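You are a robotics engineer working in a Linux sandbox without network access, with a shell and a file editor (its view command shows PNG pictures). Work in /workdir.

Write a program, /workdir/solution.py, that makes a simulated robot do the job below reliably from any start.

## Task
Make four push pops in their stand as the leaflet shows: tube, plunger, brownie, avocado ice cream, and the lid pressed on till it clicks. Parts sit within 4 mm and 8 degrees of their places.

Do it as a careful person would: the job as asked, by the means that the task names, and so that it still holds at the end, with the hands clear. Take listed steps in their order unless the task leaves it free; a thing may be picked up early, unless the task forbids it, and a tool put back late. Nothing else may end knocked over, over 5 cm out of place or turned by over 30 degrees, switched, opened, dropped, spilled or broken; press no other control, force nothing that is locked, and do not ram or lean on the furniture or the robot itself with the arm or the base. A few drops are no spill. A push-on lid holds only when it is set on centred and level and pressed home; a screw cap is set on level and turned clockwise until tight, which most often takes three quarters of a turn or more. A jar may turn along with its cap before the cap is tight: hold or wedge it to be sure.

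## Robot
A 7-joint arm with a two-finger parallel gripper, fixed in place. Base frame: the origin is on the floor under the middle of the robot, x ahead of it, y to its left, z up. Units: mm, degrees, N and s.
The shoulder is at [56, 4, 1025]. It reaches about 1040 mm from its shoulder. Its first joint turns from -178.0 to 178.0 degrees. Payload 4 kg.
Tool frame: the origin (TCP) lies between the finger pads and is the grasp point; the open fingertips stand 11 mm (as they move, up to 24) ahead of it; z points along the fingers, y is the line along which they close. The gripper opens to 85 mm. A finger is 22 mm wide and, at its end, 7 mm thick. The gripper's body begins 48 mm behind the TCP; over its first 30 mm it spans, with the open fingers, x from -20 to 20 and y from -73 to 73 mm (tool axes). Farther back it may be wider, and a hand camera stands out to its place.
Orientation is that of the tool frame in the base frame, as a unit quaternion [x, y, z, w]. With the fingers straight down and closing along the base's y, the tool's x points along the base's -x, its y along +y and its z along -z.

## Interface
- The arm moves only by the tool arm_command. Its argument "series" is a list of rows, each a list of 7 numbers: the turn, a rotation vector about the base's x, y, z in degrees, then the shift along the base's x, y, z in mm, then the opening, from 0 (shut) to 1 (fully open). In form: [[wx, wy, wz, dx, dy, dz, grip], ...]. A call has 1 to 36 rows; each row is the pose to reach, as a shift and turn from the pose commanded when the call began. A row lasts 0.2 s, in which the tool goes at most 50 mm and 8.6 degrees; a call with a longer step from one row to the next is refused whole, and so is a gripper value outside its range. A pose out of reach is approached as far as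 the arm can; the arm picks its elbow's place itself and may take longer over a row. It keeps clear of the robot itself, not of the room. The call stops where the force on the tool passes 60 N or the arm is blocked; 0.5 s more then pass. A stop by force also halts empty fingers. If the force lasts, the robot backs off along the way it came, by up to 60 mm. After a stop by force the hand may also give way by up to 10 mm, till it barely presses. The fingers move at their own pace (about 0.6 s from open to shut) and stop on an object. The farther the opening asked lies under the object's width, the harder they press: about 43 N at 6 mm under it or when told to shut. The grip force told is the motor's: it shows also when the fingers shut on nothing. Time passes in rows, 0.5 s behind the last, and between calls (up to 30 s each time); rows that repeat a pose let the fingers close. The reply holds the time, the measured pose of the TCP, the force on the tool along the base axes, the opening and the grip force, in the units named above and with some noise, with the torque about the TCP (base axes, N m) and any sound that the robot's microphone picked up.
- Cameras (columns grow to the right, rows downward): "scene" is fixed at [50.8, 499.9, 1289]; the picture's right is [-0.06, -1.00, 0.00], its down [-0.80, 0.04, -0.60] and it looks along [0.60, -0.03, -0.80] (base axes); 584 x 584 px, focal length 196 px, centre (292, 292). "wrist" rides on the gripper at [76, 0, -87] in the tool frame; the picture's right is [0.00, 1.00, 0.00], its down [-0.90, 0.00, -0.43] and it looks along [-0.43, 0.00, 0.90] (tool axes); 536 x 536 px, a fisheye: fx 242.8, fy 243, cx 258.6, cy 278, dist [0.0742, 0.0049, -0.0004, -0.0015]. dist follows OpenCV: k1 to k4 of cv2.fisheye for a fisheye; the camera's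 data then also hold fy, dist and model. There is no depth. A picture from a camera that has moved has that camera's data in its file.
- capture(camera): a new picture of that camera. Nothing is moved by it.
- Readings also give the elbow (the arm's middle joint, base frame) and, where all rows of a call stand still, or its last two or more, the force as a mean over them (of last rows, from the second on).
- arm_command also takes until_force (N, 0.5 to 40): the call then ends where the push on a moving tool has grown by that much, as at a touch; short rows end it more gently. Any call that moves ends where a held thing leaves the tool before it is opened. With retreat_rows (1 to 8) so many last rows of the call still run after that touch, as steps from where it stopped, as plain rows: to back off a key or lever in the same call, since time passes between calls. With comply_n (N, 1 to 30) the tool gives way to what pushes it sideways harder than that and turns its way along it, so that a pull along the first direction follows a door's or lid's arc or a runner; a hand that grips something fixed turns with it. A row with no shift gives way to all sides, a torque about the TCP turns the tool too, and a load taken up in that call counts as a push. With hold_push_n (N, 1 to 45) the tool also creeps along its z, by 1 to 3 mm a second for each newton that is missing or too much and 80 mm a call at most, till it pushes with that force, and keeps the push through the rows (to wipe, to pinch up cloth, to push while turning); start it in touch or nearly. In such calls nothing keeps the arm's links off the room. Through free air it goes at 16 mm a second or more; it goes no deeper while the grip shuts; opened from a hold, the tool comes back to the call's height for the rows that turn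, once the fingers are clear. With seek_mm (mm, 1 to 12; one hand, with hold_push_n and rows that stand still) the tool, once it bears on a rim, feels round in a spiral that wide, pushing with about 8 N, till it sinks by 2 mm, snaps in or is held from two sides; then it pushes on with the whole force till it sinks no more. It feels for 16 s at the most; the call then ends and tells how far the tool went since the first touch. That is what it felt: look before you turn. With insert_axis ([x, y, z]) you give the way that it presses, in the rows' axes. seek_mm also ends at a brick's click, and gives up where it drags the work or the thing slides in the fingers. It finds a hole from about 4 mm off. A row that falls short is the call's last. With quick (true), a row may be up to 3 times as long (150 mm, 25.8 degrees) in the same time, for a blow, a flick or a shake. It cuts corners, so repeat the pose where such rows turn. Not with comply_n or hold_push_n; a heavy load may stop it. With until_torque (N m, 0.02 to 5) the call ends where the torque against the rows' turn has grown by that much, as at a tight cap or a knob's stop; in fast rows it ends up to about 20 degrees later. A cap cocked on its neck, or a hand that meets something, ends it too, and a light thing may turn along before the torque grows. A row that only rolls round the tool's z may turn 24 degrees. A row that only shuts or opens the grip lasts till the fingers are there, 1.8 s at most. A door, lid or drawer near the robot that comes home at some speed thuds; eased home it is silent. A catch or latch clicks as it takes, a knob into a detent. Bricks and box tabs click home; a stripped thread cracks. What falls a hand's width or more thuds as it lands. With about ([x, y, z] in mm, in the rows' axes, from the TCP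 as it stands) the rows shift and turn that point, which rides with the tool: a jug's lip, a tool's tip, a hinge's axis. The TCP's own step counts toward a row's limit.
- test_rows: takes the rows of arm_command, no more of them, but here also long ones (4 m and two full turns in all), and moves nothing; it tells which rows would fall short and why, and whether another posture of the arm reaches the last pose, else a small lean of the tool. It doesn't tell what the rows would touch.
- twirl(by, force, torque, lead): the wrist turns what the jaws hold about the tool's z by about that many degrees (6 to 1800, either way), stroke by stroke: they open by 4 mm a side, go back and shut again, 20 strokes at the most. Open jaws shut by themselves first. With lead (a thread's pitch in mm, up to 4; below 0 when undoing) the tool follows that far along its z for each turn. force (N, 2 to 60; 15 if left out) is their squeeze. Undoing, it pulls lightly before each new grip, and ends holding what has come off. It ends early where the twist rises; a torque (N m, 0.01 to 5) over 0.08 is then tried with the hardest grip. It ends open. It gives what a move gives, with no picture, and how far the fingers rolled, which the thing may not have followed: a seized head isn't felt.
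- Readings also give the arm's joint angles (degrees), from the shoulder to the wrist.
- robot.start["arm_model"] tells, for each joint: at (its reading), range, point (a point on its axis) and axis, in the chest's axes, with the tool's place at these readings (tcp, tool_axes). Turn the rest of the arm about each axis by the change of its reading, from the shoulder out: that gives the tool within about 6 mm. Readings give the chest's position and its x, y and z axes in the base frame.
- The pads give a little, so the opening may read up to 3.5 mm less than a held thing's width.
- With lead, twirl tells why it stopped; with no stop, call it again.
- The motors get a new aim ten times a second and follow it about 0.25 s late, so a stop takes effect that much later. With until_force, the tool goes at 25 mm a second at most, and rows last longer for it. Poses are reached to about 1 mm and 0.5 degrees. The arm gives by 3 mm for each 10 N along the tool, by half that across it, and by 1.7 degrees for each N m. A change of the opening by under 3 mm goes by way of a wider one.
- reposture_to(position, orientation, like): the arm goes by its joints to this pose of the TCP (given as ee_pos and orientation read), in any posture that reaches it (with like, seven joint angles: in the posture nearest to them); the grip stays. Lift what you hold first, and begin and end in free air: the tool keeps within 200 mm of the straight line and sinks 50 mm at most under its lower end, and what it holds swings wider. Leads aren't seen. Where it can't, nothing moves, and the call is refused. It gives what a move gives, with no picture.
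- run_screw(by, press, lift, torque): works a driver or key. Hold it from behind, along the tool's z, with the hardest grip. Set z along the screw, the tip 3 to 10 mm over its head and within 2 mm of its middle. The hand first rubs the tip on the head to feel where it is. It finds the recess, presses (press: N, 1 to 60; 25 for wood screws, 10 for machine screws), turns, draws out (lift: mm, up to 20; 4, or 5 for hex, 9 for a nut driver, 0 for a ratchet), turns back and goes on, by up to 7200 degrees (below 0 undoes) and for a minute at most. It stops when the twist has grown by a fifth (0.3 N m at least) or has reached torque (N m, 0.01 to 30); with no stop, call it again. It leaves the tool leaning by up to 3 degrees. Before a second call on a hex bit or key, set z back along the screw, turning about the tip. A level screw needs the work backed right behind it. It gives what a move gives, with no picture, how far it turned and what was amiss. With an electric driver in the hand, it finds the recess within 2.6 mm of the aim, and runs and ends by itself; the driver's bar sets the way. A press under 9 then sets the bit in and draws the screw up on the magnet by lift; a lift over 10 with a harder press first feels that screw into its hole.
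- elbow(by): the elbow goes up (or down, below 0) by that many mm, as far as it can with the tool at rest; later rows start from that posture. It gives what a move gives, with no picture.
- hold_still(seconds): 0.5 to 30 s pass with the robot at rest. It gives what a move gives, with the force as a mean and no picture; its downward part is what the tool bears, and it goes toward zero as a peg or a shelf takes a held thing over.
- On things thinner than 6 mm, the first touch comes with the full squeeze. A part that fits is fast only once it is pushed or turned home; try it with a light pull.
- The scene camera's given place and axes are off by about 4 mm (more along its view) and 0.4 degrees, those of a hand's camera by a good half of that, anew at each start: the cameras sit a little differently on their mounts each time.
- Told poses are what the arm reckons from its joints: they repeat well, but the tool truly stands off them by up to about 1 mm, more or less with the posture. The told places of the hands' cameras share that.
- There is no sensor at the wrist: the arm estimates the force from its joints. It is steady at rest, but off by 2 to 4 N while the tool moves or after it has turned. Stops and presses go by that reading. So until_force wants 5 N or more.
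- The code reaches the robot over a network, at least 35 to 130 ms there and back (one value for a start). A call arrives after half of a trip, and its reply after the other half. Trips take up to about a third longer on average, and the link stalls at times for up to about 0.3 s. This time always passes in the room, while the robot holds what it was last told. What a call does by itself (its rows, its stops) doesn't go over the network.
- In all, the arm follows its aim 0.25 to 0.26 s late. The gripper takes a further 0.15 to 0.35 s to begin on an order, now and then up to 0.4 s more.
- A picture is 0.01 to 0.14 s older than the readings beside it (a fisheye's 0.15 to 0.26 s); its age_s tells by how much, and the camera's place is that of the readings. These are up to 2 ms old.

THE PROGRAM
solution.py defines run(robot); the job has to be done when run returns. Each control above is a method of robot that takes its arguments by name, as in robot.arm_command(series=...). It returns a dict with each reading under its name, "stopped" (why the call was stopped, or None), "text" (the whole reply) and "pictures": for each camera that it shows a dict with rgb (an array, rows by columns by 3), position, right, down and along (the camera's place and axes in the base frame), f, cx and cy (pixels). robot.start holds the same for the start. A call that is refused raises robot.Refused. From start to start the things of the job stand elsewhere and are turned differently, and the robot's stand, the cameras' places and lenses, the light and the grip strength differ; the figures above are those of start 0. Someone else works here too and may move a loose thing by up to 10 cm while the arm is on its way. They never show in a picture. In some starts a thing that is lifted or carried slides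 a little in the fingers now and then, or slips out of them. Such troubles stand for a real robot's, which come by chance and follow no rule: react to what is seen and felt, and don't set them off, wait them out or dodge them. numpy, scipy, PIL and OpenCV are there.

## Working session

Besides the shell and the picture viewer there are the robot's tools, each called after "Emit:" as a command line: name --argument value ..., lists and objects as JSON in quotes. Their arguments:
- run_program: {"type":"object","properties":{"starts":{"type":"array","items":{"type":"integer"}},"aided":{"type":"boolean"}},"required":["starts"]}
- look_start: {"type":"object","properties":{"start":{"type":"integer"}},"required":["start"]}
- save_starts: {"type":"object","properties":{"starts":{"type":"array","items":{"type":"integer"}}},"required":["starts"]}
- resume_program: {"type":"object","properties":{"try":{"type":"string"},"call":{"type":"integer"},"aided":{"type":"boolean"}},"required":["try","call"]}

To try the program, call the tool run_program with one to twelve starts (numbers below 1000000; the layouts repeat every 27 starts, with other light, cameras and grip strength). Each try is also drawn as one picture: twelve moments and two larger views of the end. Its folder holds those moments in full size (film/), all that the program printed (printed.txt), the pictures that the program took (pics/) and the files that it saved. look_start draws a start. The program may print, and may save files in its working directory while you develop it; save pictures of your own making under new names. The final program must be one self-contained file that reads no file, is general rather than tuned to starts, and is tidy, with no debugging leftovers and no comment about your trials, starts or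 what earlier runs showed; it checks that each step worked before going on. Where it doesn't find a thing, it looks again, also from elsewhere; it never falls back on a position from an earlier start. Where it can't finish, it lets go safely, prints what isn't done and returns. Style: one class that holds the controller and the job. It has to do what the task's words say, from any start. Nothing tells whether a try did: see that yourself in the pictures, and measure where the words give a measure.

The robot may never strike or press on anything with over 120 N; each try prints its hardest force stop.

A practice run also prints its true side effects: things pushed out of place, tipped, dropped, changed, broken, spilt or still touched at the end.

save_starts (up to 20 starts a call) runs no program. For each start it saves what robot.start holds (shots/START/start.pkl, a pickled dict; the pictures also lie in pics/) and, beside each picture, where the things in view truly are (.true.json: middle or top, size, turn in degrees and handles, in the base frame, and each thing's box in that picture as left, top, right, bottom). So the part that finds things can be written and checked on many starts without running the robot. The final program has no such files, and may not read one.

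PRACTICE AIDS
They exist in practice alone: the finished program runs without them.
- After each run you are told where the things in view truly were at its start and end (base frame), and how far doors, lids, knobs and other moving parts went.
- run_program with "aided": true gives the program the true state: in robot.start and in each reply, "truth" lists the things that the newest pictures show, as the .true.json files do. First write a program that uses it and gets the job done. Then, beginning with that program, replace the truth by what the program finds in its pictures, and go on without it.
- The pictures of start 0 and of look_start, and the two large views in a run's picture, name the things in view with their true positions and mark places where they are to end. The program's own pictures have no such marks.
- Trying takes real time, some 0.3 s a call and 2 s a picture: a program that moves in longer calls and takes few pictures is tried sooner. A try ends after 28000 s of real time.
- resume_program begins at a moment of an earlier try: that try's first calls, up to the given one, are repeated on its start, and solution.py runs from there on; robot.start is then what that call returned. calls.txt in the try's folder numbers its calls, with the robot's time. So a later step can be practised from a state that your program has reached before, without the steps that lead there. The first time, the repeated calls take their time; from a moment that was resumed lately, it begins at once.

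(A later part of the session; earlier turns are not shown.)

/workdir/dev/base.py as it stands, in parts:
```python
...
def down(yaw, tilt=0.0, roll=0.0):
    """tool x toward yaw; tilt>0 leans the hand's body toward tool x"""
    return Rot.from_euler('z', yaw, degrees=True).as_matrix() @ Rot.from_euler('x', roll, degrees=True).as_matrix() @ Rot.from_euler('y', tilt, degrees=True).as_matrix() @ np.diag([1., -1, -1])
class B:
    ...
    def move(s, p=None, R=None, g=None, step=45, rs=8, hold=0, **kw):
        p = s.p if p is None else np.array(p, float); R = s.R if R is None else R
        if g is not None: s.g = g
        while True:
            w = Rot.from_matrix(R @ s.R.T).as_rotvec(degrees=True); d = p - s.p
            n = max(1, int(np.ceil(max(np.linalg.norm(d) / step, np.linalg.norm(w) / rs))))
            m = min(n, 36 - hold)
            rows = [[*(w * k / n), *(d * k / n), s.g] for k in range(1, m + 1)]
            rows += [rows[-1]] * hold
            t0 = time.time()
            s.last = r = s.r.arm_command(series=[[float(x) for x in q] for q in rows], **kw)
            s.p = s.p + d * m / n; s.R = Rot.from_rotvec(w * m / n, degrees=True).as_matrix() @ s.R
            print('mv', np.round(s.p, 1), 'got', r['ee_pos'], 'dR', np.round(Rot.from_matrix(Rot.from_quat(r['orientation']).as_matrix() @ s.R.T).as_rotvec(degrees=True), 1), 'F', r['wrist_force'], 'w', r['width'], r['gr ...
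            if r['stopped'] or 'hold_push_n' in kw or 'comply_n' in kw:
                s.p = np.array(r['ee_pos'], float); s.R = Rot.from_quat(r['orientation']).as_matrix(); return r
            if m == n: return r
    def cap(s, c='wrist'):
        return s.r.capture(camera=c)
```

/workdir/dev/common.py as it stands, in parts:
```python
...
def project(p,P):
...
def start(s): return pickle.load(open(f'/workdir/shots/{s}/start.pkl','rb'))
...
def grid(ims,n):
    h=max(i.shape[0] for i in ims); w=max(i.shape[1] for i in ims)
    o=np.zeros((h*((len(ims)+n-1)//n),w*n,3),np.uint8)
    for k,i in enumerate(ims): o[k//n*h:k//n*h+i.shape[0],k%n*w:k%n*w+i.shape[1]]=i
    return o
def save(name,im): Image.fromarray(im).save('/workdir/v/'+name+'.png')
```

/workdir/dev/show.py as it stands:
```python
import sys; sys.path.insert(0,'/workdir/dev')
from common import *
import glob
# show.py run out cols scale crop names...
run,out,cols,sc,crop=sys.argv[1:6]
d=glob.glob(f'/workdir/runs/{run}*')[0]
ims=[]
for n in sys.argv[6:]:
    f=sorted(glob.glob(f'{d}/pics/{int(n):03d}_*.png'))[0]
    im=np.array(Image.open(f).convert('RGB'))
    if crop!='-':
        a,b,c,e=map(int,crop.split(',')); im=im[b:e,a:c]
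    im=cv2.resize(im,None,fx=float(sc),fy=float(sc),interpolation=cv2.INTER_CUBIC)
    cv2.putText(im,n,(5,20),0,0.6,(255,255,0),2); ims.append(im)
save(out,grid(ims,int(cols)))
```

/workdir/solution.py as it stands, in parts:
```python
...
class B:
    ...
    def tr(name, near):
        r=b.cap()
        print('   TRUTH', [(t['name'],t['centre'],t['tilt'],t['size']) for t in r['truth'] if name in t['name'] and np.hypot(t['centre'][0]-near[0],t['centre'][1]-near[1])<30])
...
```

```bash
cd /workdir; d=$(ls -d runs/* | tail -1); echo $d; sed 's/ dR \[[^]]*\]//' $d/printed.txt | head -62 | cut -c1-250; ls $d/pics | grep png | tr '\n' ' '; tail -1 $d/calls.txt
```

```text
runs/005_start10
mv [ 480.    0. 1000.] got [479.7, 0.3, 1000.1] F [-1.1, 1.2, -0.6] w 85.1 0.3 None t 5.2 []
mv [495.   0. 790.] got [494.4, 0.3, 790.4] F [0.3, 0.8, -1.5] w 85.1 0.1 None t 7.4 ['mean force: [0.34, 0.97, -1.46]']
mv [495.   0. 740.] got [494.8, -0.4, 750.9] F [-1.6, -0.8, 2.5] w 85.1 0.0 stopped in row 23: the force on the tool changed by as much as was asked; the commanded pose now lies on the row's line, as far along as the tool got t 12.4 ["stopped in row 
   STILL [-1.4, 0.1, 2.0]
mv [495.   0. 790.] got [495.2, 0.3, 789.5] F [-0.9, -0.2, 0.2] w 60.4 0.0 None t 14.9 ['mean force: [-0.38, -0.17, 0.39]']
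mv [495.   0. 740.] got [495.2, 0.2, 758.8] F [0.8, 1.2, 2.6] w 60.4 0.0 stopped in row 18: the force on the tool changed by as much as was asked; the commanded pose now lies on the row's line, as far along as the tool got t 19.2 ["stopped in row 18:
   STILL [0.7, 1.0, 2.5]
mv [495.   0. 790.] got [495.0, -0.1, 790.1] F [1.4, 0.7, 0.5] w 43.2 0.0 None t 21.6 ['mean force: [0.58, 1.52, 0.57]']
mv [495.   0. 740.] got [495.0, 0.3, 762.0] F [-1.2, 1.0, 0.5] w 43.2 0.1 stopped in row 16: the force on the tool changed by as much as was asked; the commanded pose now lies on the row's line, as far along as the tool got t 25.4 ["stopped in row 16
   STILL [-1.6, 1.2, 0.5]
mv [495.   0. 790.] got [494.4, 0.1, 789.9] F [-1.6, -2.1, -0.5] w 5.0 0.1 None t 27.8 ['mean force: [-1.8, -1.63, 0.02]']
mv [495.   0. 740.] got [494.3, 0.2, 764.2] F [0.1, 2.8, 1.4] w 5.0 0.1 stopped in row 15: the force on the tool changed by as much as was asked; the commanded pose now lies on the row's line, as far along as the tool got t 31.5 ["stopped in row 15: 
   STILL [-0.6, 2.7, 1.1]
mv [495.   0. 900.] got [494.8, -0.2, 900.2] F [-0.2, 0.9, 0.6] w 5.0 0.0 None t 33.9 []
mv [566. 236. 900.] got [566.3, 236.1, 899.9] F [0.8, 2.1, 0.2] w 70.3 0.0 None t 35.8 []
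mv [566. 236. 815.] got [566.9, 235.7, 815.3] F [-1.1, 2.6, 0.3] w 70.3 0.1 None t 36.8 []
mv [566. 236. 815.] got [566.4, 235.8, 814.9] F [-0.5, 0.7, 0.8] w 49.5 13.6 None t 38.9 ['mean force: [-1.13, 1.27, 0.8]']
mv [ 566.  236. 1000.] got [566.6, 235.6, 1000.6] F [0.7, 1.8, -0.5] w 49.5 13.5 None t 40.5 []
mv [ 585.  114. 1000.] got [584.7, 113.6, 1000.1] F [1.0, 2.0, 0.4] w 49.5 13.2 None t 41.7 []
mv [585. 114. 915.] got [585.9, 113.7, 915.6] F [1.1, 1.3, 0.5] w 49.5 13.9 None t 42.6 []
   TRUTH [('push pop tube', [585.0, 114.0, 877.0], 0, [50.0, 50.0, 74.0])]
mv [585. 114. 888.] got [585.4, 113.5, 892.7] F [1.0, -1.3, 1.4] w 49.5 13.2 stopped in row 9: the force on the tool changed by as much as was asked; the commanded pose now lies on the row's line, as far along as the tool got t 45.3 ["stopped in row 
mv [585.4 113.5 892.7] got [585.4, 113.4, 892.7] F [0.7, -0.8, 0.6] w 60.1 0.0 None t 46.9 ['mean force: [0.67, -1.16, 1.01]']
mv [585. 114. 940.] got [584.5, 114.4, 940.1] F [1.8, 1.3, 0.4] w 60.1 0.1 None t 47.9 []
   TRUTH [('push pop tube', [585.0, 114.0, 855.0], 0, [50.0, 50.0, 74.0])]
mv [566. 236. 940.] got [565.7, 236.0, 939.7] F [1.9, -1.8, 0.5] w 60.1 0.0 None t 49.1 []
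mv [474. 219. 900.] got [474.0, 218.9, 900.3] F [0.4, 1.3, -0.1] w 70.0 0.1 None t 50.3 []
mv [474. 219. 815.] got [474.0, 219.0, 815.8] F [0.5, -1.5, 1.1] w 70.0 0.1 None t 51.3 []
mv [474. 219. 815.] got [473.7, 218.9, 815.3] F [2.0, -0.5, 0.6] w 50.2 13.7 None t 52.9 ['mean force: [1.66, -1.03, 0.96]']
mv [ 474.  219. 1000.] got [473.6, 218.7, 1001.1] F [2.0, 0.3, 0.3] w 50.2 13.8 None t 54.6 []
mv [ 585.   38. 1000.] got [584.7, 38.3, 1000.1] F [2.3, -0.2, -1.4] w 50.2 14.3 None t 57.0 []
mv [585.  38. 915.] got [585.3, 37.6, 914.9] F [1.3, -0.2, -0.6] w 50.2 13.7 None t 58.7 []
   TRUTH [('push pop tube', [586.0, 38.0, 877.0], 0, [50.0, 50.0, 74.0])]
mv [585.  38. 888.] got [585.0, 38.0, 893.3] F [0.9, 0.2, 1.6] w 50.2 14.0 stopped in row 9: the force on the tool changed by as much as was asked; the commanded pose now lies on the row's line, as far along as the tool got t 61.3 ["stopped in row 9:
mv [585.   38.  893.3] got [585.0, 38.1, 893.3] F [0.7, 0.3, 0.6] w 60.1 0.0 None t 62.7 ['mean force: [0.75, 0.44, 0.97]']
mv [585.  38. 940.] got [584.4, 37.7, 940.1] F [-1.0, 0.6, 1.3] w 60.1 0.0 None t 63.7 []
   TRUTH [('push pop tube', [585.0, 38.0, 855.0], 0, [50.0, 50.0, 74.0])]
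mv [474. 219. 940.] got [473.8, 219.1, 939.6] F [1.3, 1.3, 0.9] w 60.1 0.2 None t 65.3 []
mv [675. 229. 900.] got [675.6, 229.0, 899.1] F [-0.4, 2.4, 1.7] w 70.0 0.0 None t 66.9 []
mv [675. 229. 815.] got [675.5, 228.7, 815.0] F [-1.7, 0.8, 0.7] w 70.0 0.1 None t 68.1 []
mv [675. 229. 815.] got [675.3, 228.8, 814.6] F [-0.2, 1.3, 0.5] w 49.5 14.1 None t 69.9 ['mean force: [-0.6, 0.84, 0.47]']
mv [ 675.  229. 1000.] got [674.8, 229.3, 1000.2] F [-0.9, 2.0, 2.3] w 49.5 13.8 None t 71.6 []
mv [ 585.  -38. 1000.] got [584.6, -37.8, 1000.5] F [-0.8, 1.2, 2.3] w 49.5 13.9 None t 73.6 []
mv [585. -38. 915.] got [585.4, -38.0, 915.4] F [-0.9, 1.7, 1.5] w 49.5 13.8 None t 74.6 []
   TRUTH [('push pop tube', [585.0, -38.0, 877.0], 0, [50.0, 50.0, 74.0])]
mv [585. -38. 888.] got [584.8, -38.2, 892.7] F [1.2, 1.4, 2.4] w 49.5 13.7 stopped in row 9: the force on the tool changed by as much as was asked; the commanded pose now lies on the row's line, as far along as the tool got t 77.2 ["stopped in row 9
mv [584.8 -38.2 892.7] got [584.8, -38.2, 892.7] F [1.4, 0.7, -0.1] w 60.1 0.1 None t 78.8 ['mean force: [1.55, 0.75, 0.67]']
mv [585. -38. 940.] got [584.9, -37.6, 939.7] F [-0.5, 0.7, 1.2] w 60.1 0.0 None t 79.8 []
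   TRUTH [('push pop tube', [585.0, -38.0, 855.0], 0, [50.0, 50.0, 74.0])]
mv [675. 229. 940.] got [675.0, 228.8, 939.7] F [2.6, 0.7, 1.0] w 60.1 0.1 None t 81.8 []
mv [430.  37. 940.] got [430.0, 36.8, 940.4] F [0.7, 1.3, 0.0] w 60.1 0.0 None t 83.9 []
mv [430.  37. 832.] got [429.5, 36.9, 831.2] F [2.8, -0.9, 1.1] w 60.1 0.0 None t 85.2 []
mv [430.  37. 832.] got [429.8, 37.0, 831.4] F [1.6, 0.0, -0.3] w 42.2 13.7 None t 86.8 ['mean force: [1.71, -0.05, 0.18]']
mv [ 430.   37. 1000.] got [430.3, 37.3, 1000.4] F [1.6, 0.9, -0.8] w 42.2 12.9 None t 88.2 []
mv [ 585.  114. 1000.] got [585.8, 114.9, 999.5] F [0.2, 1.6, -0.3] w 42.2 13.6 None t 89.8 []
   TRUTH [('plunger', [585.0, 114.0, 948.0], 1, [43.0, 43.0, 72.0])]
mv [585. 114. 925.] got [585.4, 114.3, 925.4] F [0.3, 1.1, 0.0] w 42.2 13.8 None t 90.8 []
   TRUTH [('plunger', [585.0, 114.0, 874.0], 1, [43.0, 43.0, 72.0])]
mv [585. 114. 910.] got [585.3, 114.7, 914.2] F [0.4, -0.3, 3.7] w 42.2 13.9 stopped in row 8: the force on the tool changed by as much as was asked; the commanded pose now lies on the row's line, as far along as the tool got t 93.1 ["stopped in row 
mv [585.3 114.7 914.2] got [585.3, 114.7, 914.2] F [-0.3, -1.0, 2.6] w 50.5 0.1 None t 94.7 ['mean force: [0.09, -0.94, 2.67]']
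mv [585. 114. 940.] got [585.1, 113.0, 940.4] F [-0.8, -2.2, -0.3] w 50.5 0.0 None t 95.5 []
   TRUTH [('plunger', [585.0, 114.0, 797.0], 0, [43.0, 43.0, 72.0]), ('push pop tube', [585.0, 114.0, 855.0], 0, [50.0, 50.0, 74.0])]
000_scene.png 000_wrist.png 028_wrist.png 033_wrist.png 043_wrist.png 047_wrist.png 057_wrist.png 062_wrist.png 071_wrist.png 073_wrist.png 078_wrist.png 081_wrist.png 085_wrist.png 089_wrist.png 71 107.5 s capture
```

```bash
cd /workdir; sed -n 59,64p runs/005_start10/calls.txt
python3 - <<'E'
s=open('dev/base.py').read()
import re
i=s.index("            print('mv'"); j=s.index('\n',i)
s=s[:i]+"""            ex=[l[:110] for l in r['text'].split('\\n') if l.split(':')[0] not in ('t','ee_pos','orientation','wrist_force','torque','width','gripper_force','joint angles','elbow','chest position','chest axes','mean force','stops so far') and 'joints allow' not in l]
            if ex or kw or hold: print('mv', r['ee_pos'], 'F', r['wrist_force'], 'w', r['width'], r['gripper_force'], 't', r['t'], ex)"""+s[j:]
s+='''    def tr(s, name, near, rad=30):
        r = s.cap()
        print('   TRUTH', [(t['name'][-9:],t['centre'],t['tilt']) for t in r['truth'] if name in t['name'] and np.hypot(t['centre'][0]-near[0],t['centre'][1]-near[1])<rad])
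        return r['truth']
'''
open('dev/base.py','w').write(s)
E
cat dev/base.py - > solution.py <<'E'
def run(robot):
    b = B(robot)
    for (x,y,top),name in (((520,-285,766),'brow'),((621,-240,774),'avoc')):
        b.move([585,114,980]); b.move([x,y,980],down(60),g=60/85); b.move([x,y,top+50]); b.tr(name,(x,y)); b.move([x,y,top+22-11]); b.move(g=36/85,hold=2); b.move([x,y,980]); b.move([585,114,980],down(0)); b.move([585,114,945]); b.tr(name,(585,114))
        b.move([585,114,915],step=3,until_force=6); b.move(g=50/85,hold=2); b.move([585,114,940]); b.tr('',(585,114))
    b.move([498,314,940],g=80/85); b.move([498,314,800]); print([t for t in b.tr('lid',(498,314)) if 'lid' in t['name']])
    b.move([498,314,763]); b.move(g=45/85,hold=2); b.move([498,314,960]); b.move([585,114,960]); b.move([585,114,925]); b.tr('lid',(585,114))
    b.move([585,114,895],step=2,until_force=6); b.tr('lid',(585,114))
    for k in range(12):
        r=b.move(b.p-[0,0,1.5],hold=2)
        if r['wrist_force'][2]>35: break
    b.tr('lid',(585,114))
    b.move(b.p+[0,0,8],hold=1); b.move(g=80/85,hold=2); b.move([585,114,950]); b.tr('',(585,114))
    b.move([585,114,950],g=0.1,hold=2); b.move([585,114,900],step=2,until_force=6)
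    for k in range(12):
        r=b.move(b.p-[0,0,2],hold=2)
        if r['wrist_force'][2]>35: break
    b.move([585,114,950]); b.tr('',(585,114))
E
```

```text
59 93.1 s arm_command
60 94.7 s arm_command
61 95.5 s arm_command
62 95.5 s capture
63 98.3 s arm_command
64 99.5 s arm_command
```

Emit:
resume_program --try "runs/005_start10" --call 61 --aided true

```text
start 10: the program ran to its end; ended at 190 s after 71 calls; force stops 0; side effects: none; picture: runs/006_start10/film.png
truly, at the start (base frame, mm): push pop stand middle [585.0, 0.0, 786.0], turned -90.0 degrees; push pop tube middle [395.0, 208.0, 777.0], turned -177.0 degrees; plunger middle [385.0, 109.0, 753.0], turned -180.0 degrees; brownie round middle [349.0, -347.0, 751.0], turned 98.0 degrees; avocado ice cream round middle [456.0, -330.0, 759.0], turned 110.0 degrees; push pop tube middle [474.0, 219.0, 777.0], turned -3.0 degrees; plunger middle [430.0, 37.0, 780.0], turned -90.0 degrees; brownie round middle [496.0, -178.0, 751.0], turned 115.0 degrees; avocado ice cream round middle [572.0, -390.0, 755.0], turned -105.0 degrees; push pop tube middle [566.0, 236.0, 777.0], turned -73.0 degrees; plunger middle [400.0, -146.0, 753.0], turned -112.0 degrees; brownie round middle [749.0, -346.0, 751.0], turned 170.0 degrees; avocado ice cream round middle [621.0, -240.0, 759.0], turned -65.0 degrees; push pop tube middle [675.0, 229.0, 777.0], turned -62.0 degrees; plunger middle [701.0, -100.0, 752.0], turned -48.0 degrees; brownie round middle [520.0, -285.0, 755.0], turned 4.0 degrees
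truly, at the end (base frame, mm): push pop stand middle [585.0, 0.0, 786.0], turned -90.0 degrees; push pop tube middle [395.0, 208.0, 777.0], turned -177.0 degrees; plunger middle [385.0, 109.0, 753.0], turned -180.0 degrees; brownie round middle [349.0, -347.0, 751.0], turned 98.0 degrees; avocado ice cream round middle [456.0, -330.0, 759.0], turned 110.0 degrees; push pop tube middle [585.0, 38.0, 855.0], turned -3.0 degrees; brownie round middle [496.0, -178.0, 751.0], turned 115.0 degrees; avocado ice cream round middle [572.0, -390.0, 755.0], turned -105.0 degrees; push pop tube middle [586.0, 115.0, 855.0], turned -73.0 degrees; plunger middle [400.0, -146.0, 753.0], turned -112.0 degrees; brownie round middle [749.0, -346.0, 751.0], turned 170.0 degrees; avocado ice cream round middle [586.0, 116.0, 870.0], turned -123.0 degrees; push pop tube middle [585.0, -38.0, 855.0], turned -62.0 degrees; plunger middle [701.0, -100.0, 752.0], turned -48.0 degrees; brownie round middle [585.0, 116.0, 844.0], turned -56.0 degrees; avocado ice cream round middle [651.0, -320.0, 759.0], turned -90.0 degrees
H []
mv [585.5, 114.7, 903.5] F [-0.9, -0.1, -1.1] w 56.8 35.8 t 149.9 ['heard: snap', 'stopped in row 14: the force on the tool changed by as much as was asked; the commanded pose now lies on the r']
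   TRUTH []
mv [585.4, 115.0, 903.5] F [1.8, -0.7, 2.5] w 56.8 36.3 t 151.4 []
mv [585.5, 114.8, 903.5] F [1.4, -2.1, 5.1] w 56.8 35.9 t 152.6 []
mv [585.5, 114.8, 903.5] F [1.0, -2.5, 7.2] w 56.8 35.6 t 153.8 []
mv [585.5, 114.8, 903.5] F [-0.6, -3.0, 10.2] w 56.8 35.7 t 154.9 []
mv [585.6, 114.8, 903.4] F [-1.1, -2.9, 12.0] w 56.8 36.1 t 156.1 []
mv [585.6, 114.9, 903.4] F [-3.1, -3.1, 14.9] w 56.8 36.1 t 157.3 []
mv [585.7, 114.9, 903.4] F [-3.4, -3.3, 16.4] w 56.8 35.8 t 158.5 []
mv [586.0, 115.1, 903.2] F [-3.8, -3.5, 19.7] w 56.8 35.9 t 159.7 []
mv [585.7, 114.8, 902.9] F [-3.0, -2.5, 20.1] w 56.8 35.8 t 160.8 []
mv [586.0, 114.9, 901.7] F [-3.5, -3.3, 20.2] w 56.8 35.8 t 162.0 []
mv [586.2, 114.8, 900.0] F [-3.2, -2.9, 21.1] w 56.8 35.8 t 163.2 []
mv [586.4, 114.9, 898.2] F [-4.6, -2.9, 20.5] w 56.8 35.3 t 164.4 []
   TRUTH []
mv [586.3, 114.9, 897.9] F [1.7, -1.1, 5.5] w 56.8 35.8 t 165.4 []
mv [586.8, 114.3, 898.2] F [-0.1, 0.8, -0.2] w 80.5 0.0 t 168.4 []
   TRUTH [('plunger', [585.0, 115.0, 797.0], 0), (' pop tube', [585.0, 115.0, 855.0], 0), ('eam round', [585.0, 116.0, 870.0], 0), ('nie round', [585.0, 116.0, 844.0], 0)]
mv [584.3, 113.8, 950.2] F [-1.5, 2.0, -2.6] w 7.9 0.0 t 171.5 []
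mv [584.8, 113.8, 923.0] F [2.2, -1.4, 3.2] w 7.9 0.2 t 175.3 ['stopped in row 16: the force on the tool changed by as much as was asked; the commanded pose now lies on the r']
mv [584.8, 113.9, 922.9] F [2.2, -1.8, 5.6] w 7.9 0.0 t 176.5 []
mv [585.0, 114.0, 922.9] F [1.3, -1.6, 8.1] w 7.9 0.1 t 177.7 []
mv [584.8, 113.8, 922.8] F [0.7, -1.8, 10.9] w 7.9 0.0 t 178.9 []
mv [585.0, 113.9, 922.8] F [-0.1, -1.7, 15.2] w 7.9 0.1 t 180.1 []
mv [585.0, 113.8, 922.8] F [-1.2, -1.3, 18.5] w 7.9 0.0 t 181.2 []
mv [585.0, 113.8, 922.7] F [-1.5, -0.8, 21.7] w 7.9 0.0 t 182.5 []
mv [585.1, 113.9, 922.7] F [-3.1, -0.9, 25.0] w 7.9 0.0 t 183.7 []
mv [585.2, 113.9, 922.7] F [-4.1, -1.2, 28.7] w 7.9 0.2 t 184.9 []
mv [585.3, 114.0, 922.7] F [-4.6, -1.9, 31.9] w 7.9 0.8 t 186.1 []
mv [585.5, 114.3, 922.6] F [-6.1, -1.6, 35.0] w 8.2 0.7 t 187.2 []
mv [585.5, 114.3, 922.6] F [-6.7, -1.0, 37.9] w 8.2 1.2 t 188.4 []
   TRUTH [('plunger', [585.0, 115.0, 797.0], 0), (' pop tube', [586.0, 115.0, 855.0], 0), ('eam round', [586.0, 116.0, 870.0], 0), ('nie round', [585.0, 116.0, 844.0], 0)]
```

```bash
cd /workdir; head -17 runs/006_start10/printed.txt | cut -c1-200; ls runs/006_start10/pics | grep png | tr '\n' ' '; python3 dev/show.py 005 a 3 1.4 50,20,470,400 28 47 62 71 73 78; python3 dev/show.py 006 b 4 1.1 50,20,470,400 $(ls runs/006_start10/pics | grep wrist.png | cut -c1-3 | tail -12)
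```

```text
   TRUTH [('nie round', [520.0, -285.0, 755.0], 0)]
mv [520.7, -284.7, 777.0] F [0.5, -1.1, 1.4] w 41.2 20.7 t 104.0 []
   TRUTH [('nie round', [584.0, 114.0, 919.0], 0)]
mv [585.4, 114.6, 914.4] F [-1.7, 0.2, -0.2] w 41.2 21.0 t 113.8 []
mv [585.4, 114.6, 914.4] F [-1.4, -0.3, -0.6] w 50.5 0.0 t 115.4 []
   TRUTH [('plunger', [585.0, 114.0, 797.0], 0), (' pop tube', [585.0, 114.0, 855.0], 0), ('nie round', [585.0, 115.0, 844.0], 0)]
   TRUTH [('eam round', [621.0, -240.0, 759.0], 0)]
mv [620.7, -240.0, 784.6] F [-2.2, -0.5, 0.2] w 41.2 20.3 t 125.6 []
   TRUTH [('eam round', [585.0, 115.0, 919.0], 1)]
mv [585.1, 114.2, 914.6] F [-0.9, 1.3, 0.6] w 41.2 21.0 t 132.8 []
mv [585.1, 114.2, 914.5] F [-0.6, 1.4, 1.0] w 50.5 0.2 t 134.4 []
   TRUTH [('plunger', [585.0, 114.0, 797.0], 0), (' pop tube', [585.0, 114.0, 855.0], 0), ('eam round', [585.0, 114.0, 870.0], 0), ('nie round', [585.0, 115.0, 844.0], 0)]
   TRUTH []
[]
mv [498.1, 313.8, 762.5] F [-0.8, 1.7, 0.5] w 56.8 35.9 t 140.9 []
   TRUTH []
mv [585.5, 114.7, 903.5] F [-0.9, -0.1, -1.1] w 56.8 35.8 t 149.9 ['heard: snap', 'stopped in row 14: the force on the tool changed by as much as was asked; the commanded pose now lies on the r']
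083_wrist.png 090_wrist.png 095_wrist.png 100_wrist.png 107_wrist.png 111_wrist.png 115_wrist.png 122_wrist.png 124_wrist.png 139_wrist.png 143_wrist.png 160_wrist.png 
```

View /workdir/v/a.png

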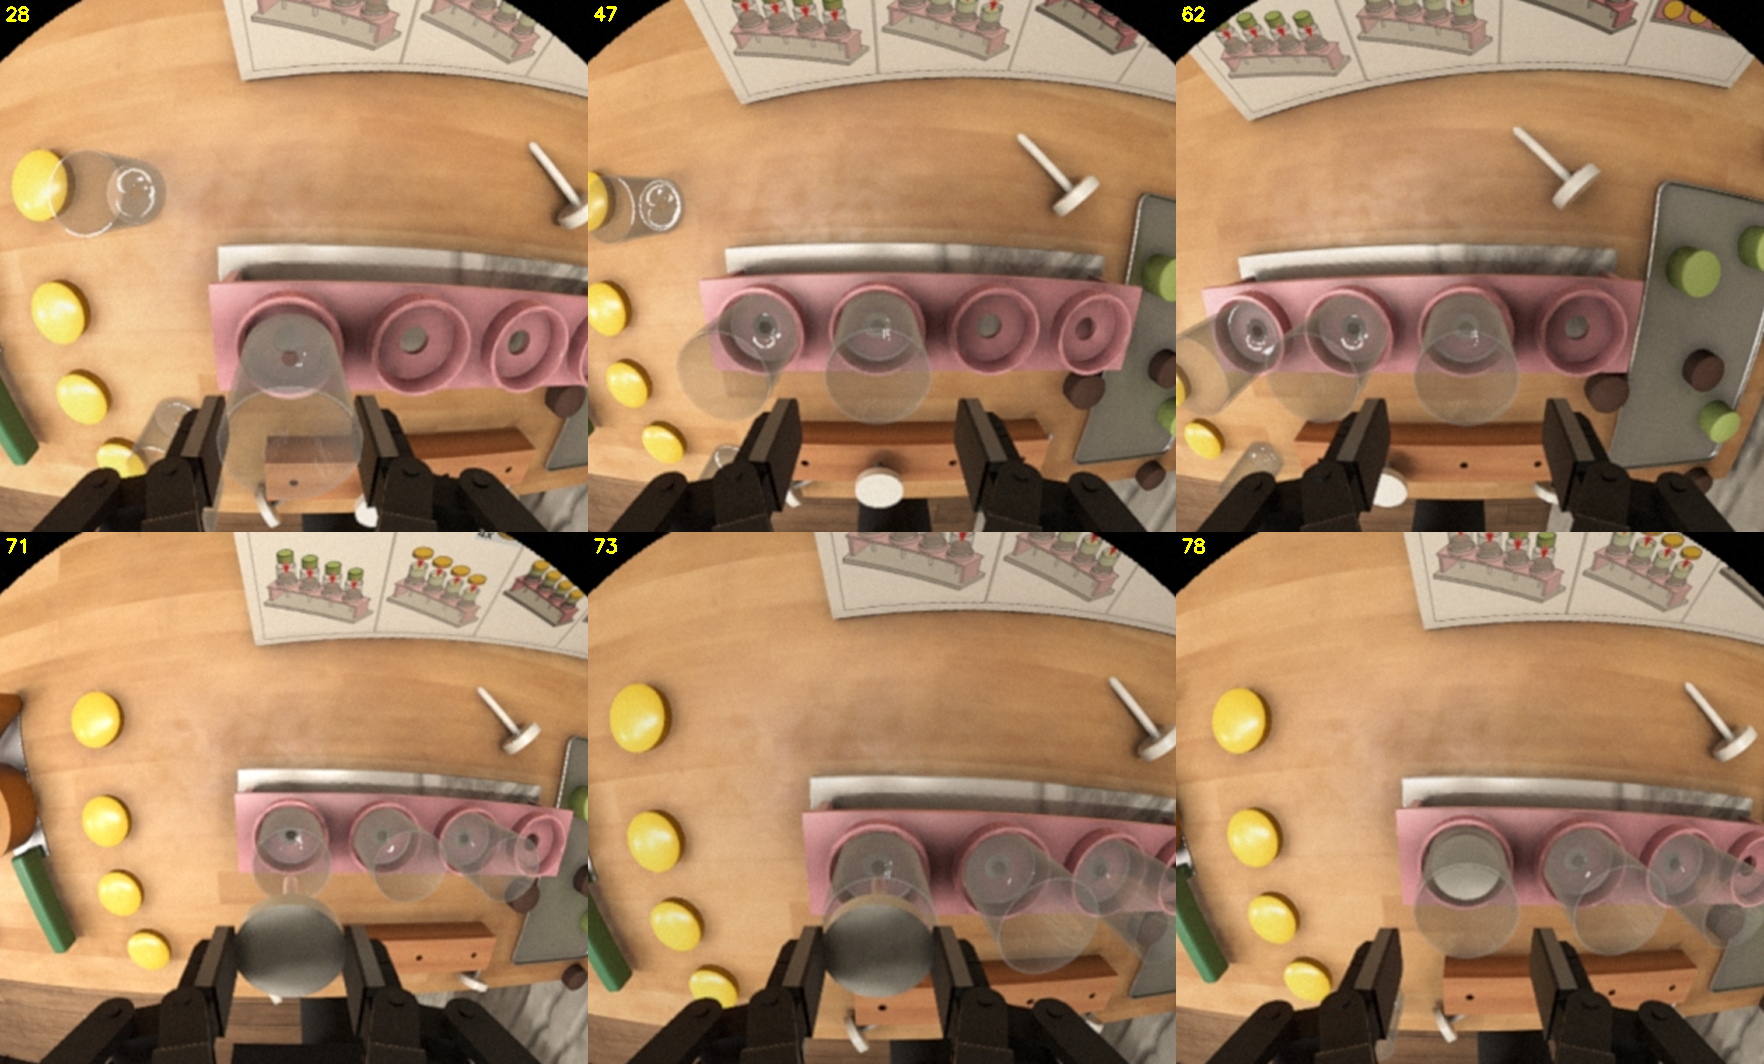

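View /workdir/v/b.png

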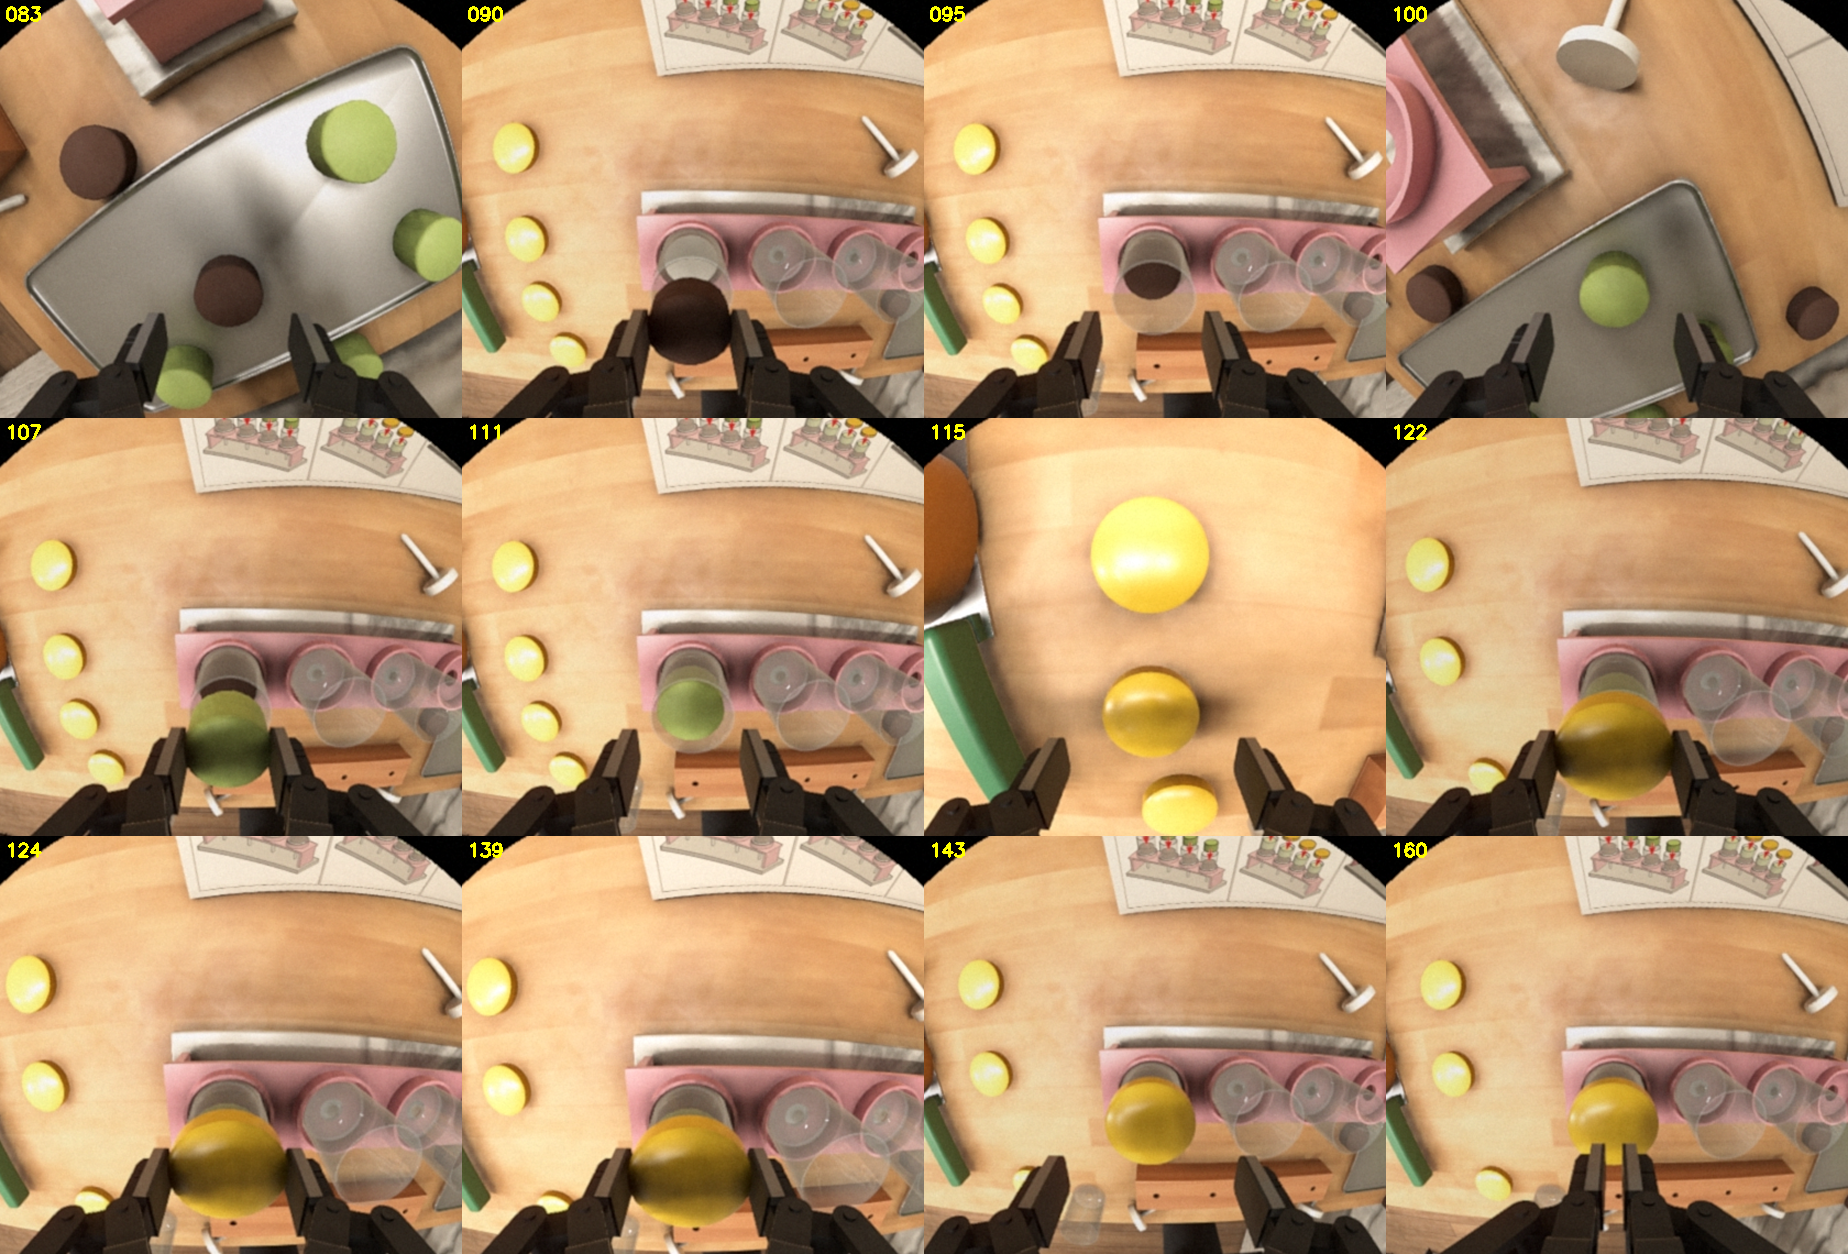

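```bash
cd /workdir; cat dev/base.py - > solution.py <<'E'
def run(robot):
    b = B(robot)
    b.move([480,0,1050], down(-60)); b.move([480,0,1050], down(30))
    cam=np.array(robot.start['pictures']['scene']['position'])
    P=np.array([400,170,1090.]); d=cam-P; az=np.degrees(np.arctan2(d[1],d[0]))
    out=[]
    for R,g in ((down(az-90,0,30),1),(down(az,-30),1),(down(az,-30),.62)):
        r=b.move(P,R,g=g); p=b.cap('scene')['pictures']['scene']; out.append((r['ee_pos'],r['orientation'],p))
    pickle.dump(out,open('hand.pkl','wb'))
    b.move([520,-200,950], down(90),g=.62)
    r=robot.elbow(by=200); print(r['joint angles'], r['elbow'], r['t'])
    for tilt,y0 in ((30,-380),(20,-380),(10,-360),(0,-330)):
        b.move([520,y0,850], down(90,tilt)); b.move([520,-470,850],step=4,until_force=6); b.move([520,-330,850])
    b.move([520,-300,850]);b.move([520,-300,850],down(0)); b.move([520,-440,850],step=4,until_force=6); b.move([520,-280,850])
    b.move([520,-280,850],down(-90)); b.move([520,-420,850],step=4,until_force=6); b.move([520,-280,900])
    b.move([430,-80,900],down(-90),g=0.1,hold=2); b.move([430,-80,830]); b.move([430,-80,770],step=2,until_force=6); b.move([430,-80,1000])
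    r=robot.test_rows(series=[[0,0,0,-300,0,-200,1],[0,0,0,700,0,0,1]]); print(r)
    r=robot.test_rows(series=[[0,0,100,0,0,0,1],[0,0,200,0,0,0,1]]); print(r)
    r=robot.reposture_to(position=[450,0,1050],orientation=list(Rot.from_matrix(down(150)).as_quat()),like=[0,15,0,90,0,80,150]); print(r['text'])
E
```

```text
(no output)
```

Emit:
run_program --starts '[10]'

```text
start 10: the program ran to its end; ended at 77 s after 36 calls; force stops 0; side effects: none; picture: runs/007_start10/film.png
truly, at the start (base frame, mm): push pop stand middle [585.0, 0.0, 786.0], turned -90.0 degrees; push pop tube middle [395.0, 208.0, 777.0], turned -177.0 degrees; plunger middle [385.0, 109.0, 753.0], turned -180.0 degrees; brownie round middle [349.0, -347.0, 751.0], turned 98.0 degrees; avocado ice cream round middle [456.0, -330.0, 759.0], turned 110.0 degrees; push pop tube middle [474.0, 219.0, 777.0], turned -3.0 degrees; plunger middle [430.0, 37.0, 780.0], turned -90.0 degrees; brownie round middle [496.0, -178.0, 751.0], turned 115.0 degrees; avocado ice cream round middle [572.0, -390.0, 755.0], turned -105.0 degrees; push pop tube middle [566.0, 236.0, 777.0], turned -73.0 degrees; plunger middle [400.0, -146.0, 753.0], turned -112.0 degrees; brownie round middle [749.0, -346.0, 751.0], turned 170.0 degrees; avocado ice cream round middle [621.0, -240.0, 759.0], turned -65.0 degrees; push pop tube middle [675.0, 229.0, 777.0], turned -62.0 degrees; plunger middle [701.0, -100.0, 752.0], turned -48.0 degrees; brownie round middle [520.0, -285.0, 755.0], turned 4.0 degrees
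truly, at the end (base frame, mm): push pop stand middle [585.0, 0.0, 786.0], turned -90.0 degrees; push pop tube middle [395.0, 208.0, 777.0], turned -177.0 degrees; plunger middle [385.0, 109.0, 753.0], turned -180.0 degrees; brownie round middle [349.0, -347.0, 751.0], turned 98.0 degrees; avocado ice cream round middle [456.0, -330.0, 759.0], turned 110.0 degrees; push pop tube middle [474.0, 219.0, 777.0], turned -3.0 degrees; plunger middle [430.0, 37.0, 780.0], turned -90.0 degrees; brownie round middle [496.0, -178.0, 751.0], turned 115.0 degrees; avocado ice cream round middle [572.0, -390.0, 755.0], turned -105.0 degrees; push pop tube middle [566.0, 236.0, 777.0], turned -73.0 degrees; plunger middle [400.0, -146.0, 753.0], turned -112.0 degrees; brownie round middle [749.0, -346.0, 751.0], turned 170.0 degrees; avocado ice cream round middle [621.0, -240.0, 759.0], turned -65.0 degrees; push pop tube middle [675.0, 229.0, 777.0], turned -62.0 degrees; plunger middle [701.0, -100.0, 752.0], turned -48.0 degrees; brownie round middle [520.0, -285.0, 755.0], turned 4.0 degrees
, -299.7, 850.2] F [0.6, 1.0, 0.7] w 53.1 0.1 t 39.7 ['hardest press of base, trunk or arm so far: 53 N']
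mv [520.0, -299.9, 850.3] F [-0.3, 1.0, -0.3] w 53.1 0.1 t 42.8 ['hardest press of base, trunk or arm so far: 53 N']
mv [519.6, -363.1, 850.2] F [-0.3, 1.8, -0.3] w 53.1 0.5 t 47.0 ['hardest press of base, trunk or arm so far: 53 N', 'stopped in row 18: the force on the tool changed by as much as was asked; the commanded pose now lies on the r']
mv [520.6, -278.9, 850.2] F [-0.4, -1.6, -0.5] w 53.1 0.2 t 48.2 ['hardest press of base, trunk or arm so far: 53 N']
mv [520.8, -279.1, 850.0] F [0.7, -2.7, -0.9] w 53.1 0.1 t 51.1 ['hardest press of base, trunk or arm so far: 53 N']
mv [520.7, -333.9, 850.2] F [1.8, 3.0, 0.9] w 53.1 0.1 t 54.8 ['hardest press of base, trunk or arm so far: 53 N', 'stopped in row 16: the force on the tool changed by as much as was asked; the commanded pose now lies on the r']
mv [520.1, -278.7, 900.9] F [1.3, 3.4, -0.2] w 53.1 0.0 t 56.6 ['hardest press of base, trunk or arm so far: 53 N']
mv [429.7, -79.0, 900.3] F [0.0, 2.6, 0.5] w 8.2 0.0 t 58.6 ['hardest press of base, trunk or arm so far: 53 N']
mv [430.0, -79.8, 830.6] F [0.3, 3.1, 1.0] w 8.2 0.1 t 59.7 ['hardest press of base, trunk or arm so far: 53 N']
mv [430.4, -79.3, 804.1] F [-0.2, -0.3, 0.0] w 8.2 0.1 t 63.5 ['hardest press of base, trunk or arm so far: 53 N', 'stopped in row 16: the force on the tool changed by as much as was asked; the commanded pose now lies on the r']
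mv [430.1, -79.7, 1000.0] F [-0.9, -0.4, 2.0] w 8.2 0.0 t 65.1 ['hardest press of base, trunk or arm so far: 53 N']
{'stopped': None, 'text': 'would fall short: row 1, 2 (row 1: joint 4 at its end (1 is at the shoulder); short by 123.0 mm and 0.0 degrees; no clear posture reaches the last pose from here)', 'would fall short': 'row 1, 2 (row 1: joint 4 at its end (1 is at the shoulder); short by 123.0 mm and 0.0 degrees; no clear posture reaches the last pose from here)', 'pictures': {}}
{'stopped': None, 'text': 'every row is in reach', 'every row is in reach': '', 'pictures': {}}
t: 76.9
ee_pos: [450.5, -0.2, 1050.6]
orientation: [0.259, 0.966, -0.001, 0.001]
wrist_force: [-0.2, 0.1, 1.8]
torque: [-0.02, -0.42, -0.09]
width: 8.2
gripper_force: 0.1
joint angles: [-3.4, 11.8, -4.2, 92.4, 1.1, 75.8, 149.1]
elbow: [145.1, -10.8, 1437.1]
chest position: [-0.1, 0.1, 1024.8]
chest axes: [[1.0, 0.0, 0.0], [0.0, 1.0, 0.0], [0.0, 0.0, 1.0]]
hardest press of base, trunk or arm so far: 53 N
stops so far: 1
```

```bash
cd /workdir/dev; python3 - <<'E'
from common import *
from scipy.spatial.transform import Rotation as Rot
ims=[]
for k,(p,q,pic) in enumerate(pickle.load(open('../runs/007_start10/hand.pkl','rb'))):
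    R=Rot.from_quat(q).as_matrix()
    Z,X=np.meshgrid(np.arange(-260,40,.4),np.arange(-100,120,.4),indexing='ij')
    P=np.array(p)+Z[...,None]*R[:,2]+X[...,None]*R[:,0 if k==0 else 1]
    m=project(pic,P).astype(np.float32)
    im=cv2.remap(pic['rgb'],m[...,0]-.5,m[...,1]-.5,cv2.INTER_CUBIC); im=(255*(im/255)**.6).astype(np.uint8)
    im[::50,::4]=(0,255,255); im[::4,::50]=(0,255,255); im[650,::2]=(255,0,0); im[::2,250]=(255,0,0)
    ims.append(im)
save('a',grid(ims,3))
E
```

```text
(no output)
```

View /workdir/v/a.png

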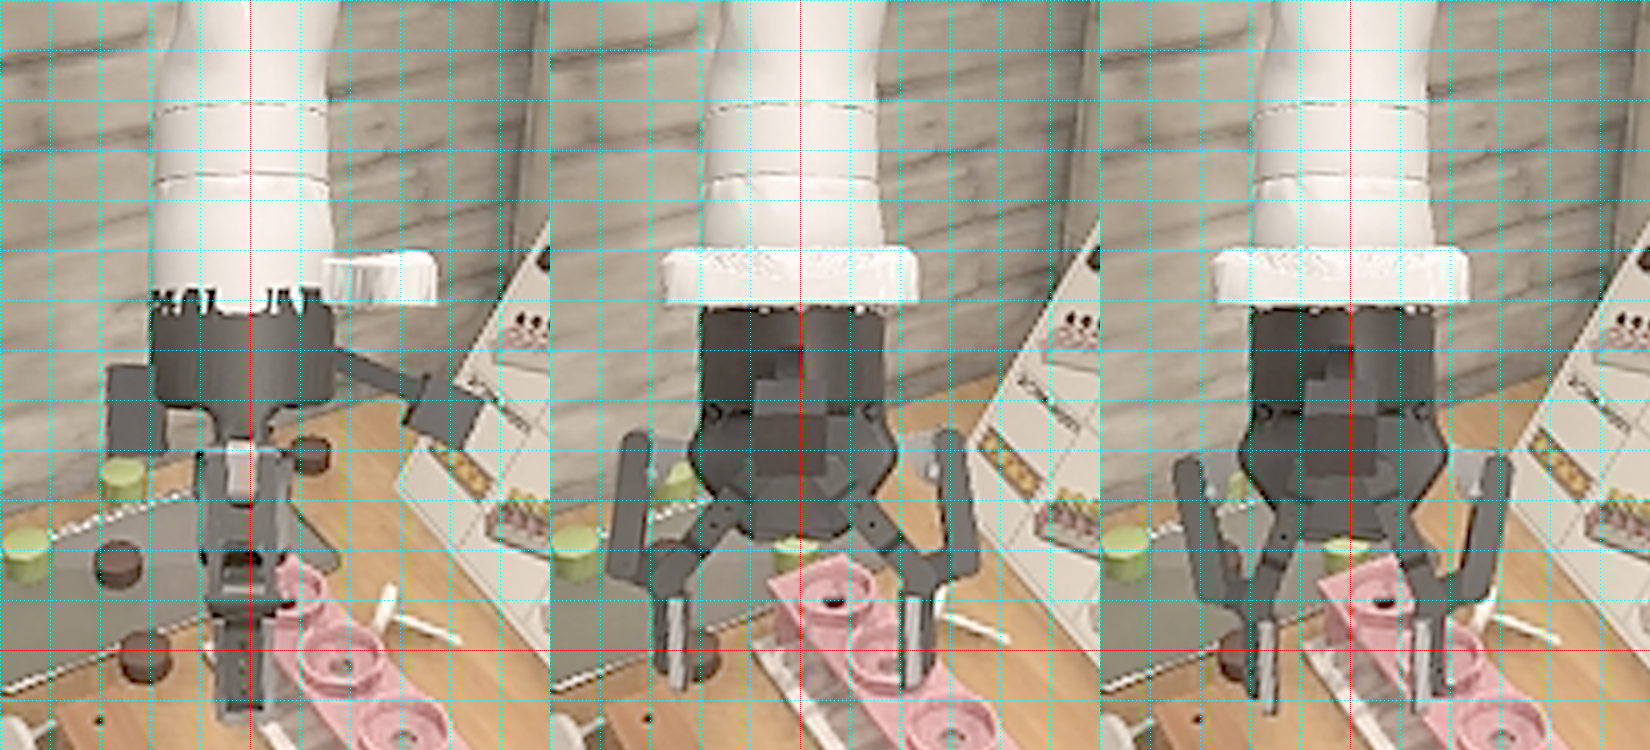

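```bash
cd /workdir; head -16 runs/007_start10/printed.txt | cut -c1-260; cat runs/007_start10/calls.txt | sed -n 8,24p | tr '\n' ';'
```

```text
[-27.9, 30.9, -6.7, 83.2, 3.7, 66.1, 110.7] [248.2, -106.2, 1386.2] 17.0
mv [520.5, -410.3, 850.9] F [-0.8, 0.7, -0.3] w 53.1 0.0 t 21.2 ['stopped in row 10: the force on the tool changed by as much as was asked; the commanded pose now lies on the r']
mv [519.3, -409.6, 849.5] F [-0.8, 1.1, 1.9] w 53.1 0.1 t 25.9 ['stopped in row 10: the force on the tool changed by as much as was asked; the commanded pose now lies on the r']
mv [519.4, -392.2, 849.6] F [-0.8, 2.5, 0.9] w 53.1 0.0 t 31.2 ['stopped in row 10: the force on the tool changed by as much as was asked; the commanded pose now lies on the r']
mv [524.8, -361.0, 850.9] F [-0.5, 0.1, 0.9] w 53.1 0.0 t 37.8 ['the forearm leant on something, up to 62 N', 'hardest press of base, trunk or arm so far: 53 N', 'stopped in row 16: the arm was blocked; the commanded pose is now the measured one']
mv [520.0, -329.4, 850.4] F [-0.1, 0.6, 0.5] w 53.1 0.0 t 38.7 ['hardest press of base, trunk or arm so far: 53 N']
mv [520.0, -299.7, 850.2] F [0.6, 1.0, 0.7] w 53.1 0.1 t 39.7 ['hardest press of base, trunk or arm so far: 53 N']
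mv [520.0, -299.9, 850.3] F [-0.3, 1.0, -0.3] w 53.1 0.1 t 42.8 ['hardest press of base, trunk or arm so far: 53 N']
mv [519.6, -363.1, 850.2] F [-0.3, 1.8, -0.3] w 53.1 0.5 t 47.0 ['hardest press of base, trunk or arm so far: 53 N', 'stopped in row 18: the force on the tool changed by as much as was asked; the commanded pose now lies on the r']
mv [520.6, -278.9, 850.2] F [-0.4, -1.6, -0.5] w 53.1 0.2 t 48.2 ['hardest press of base, trunk or arm so far: 53 N']
mv [520.8, -279.1, 850.0] F [0.7, -2.7, -0.9] w 53.1 0.1 t 51.1 ['hardest press of base, trunk or arm so far: 53 N']
mv [520.7, -333.9, 850.2] F [1.8, 3.0, 0.9] w 53.1 0.1 t 54.8 ['hardest press of base, trunk or arm so far: 53 N', 'stopped in row 16: the force on the tool changed by as much as was asked; the commanded pose now lies on the r']
mv [520.1, -278.7, 900.9] F [1.3, 3.4, -0.2] w 53.1 0.0 t 56.6 ['hardest press of base, trunk or arm so far: 53 N']
mv [429.7, -79.0, 900.3] F [0.0, 2.6, 0.5] w 8.2 0.0 t 58.6 ['hardest press of base, trunk or arm so far: 53 N']
mv [430.0, -79.8, 830.6] F [0.3, 3.1, 1.0] w 8.2 0.1 t 59.7 ['hardest press of base, trunk or arm so far: 53 N']
mv [430.4, -79.3, 804.1] F [-0.2, -0.3, 0.0] w 8.2 0.1 t 63.5 ['hardest press of base, trunk or arm so far: 53 N', 'stopped in row 16: the force on the tool changed by as much as was asked; the commanded pose now lies on the r']
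8 13.1 s capture;9 15.7 s arm_command;10 17.0 s elbow;11 18.6 s arm_command;12 21.2 s arm_command;13 22.4 s arm_command;14 23.4 s arm_command;15 25.9 s arm_command;16 27.7 s arm_command;17 28.6 s arm_command;18 31.2 s arm_command;19 32.4 s arm_command;20 33.4 s arm_command;21 37.8 s arm_command;22 38.7 s arm_command;23 39.7 s arm_command;24 42.8 s arm_command;
```

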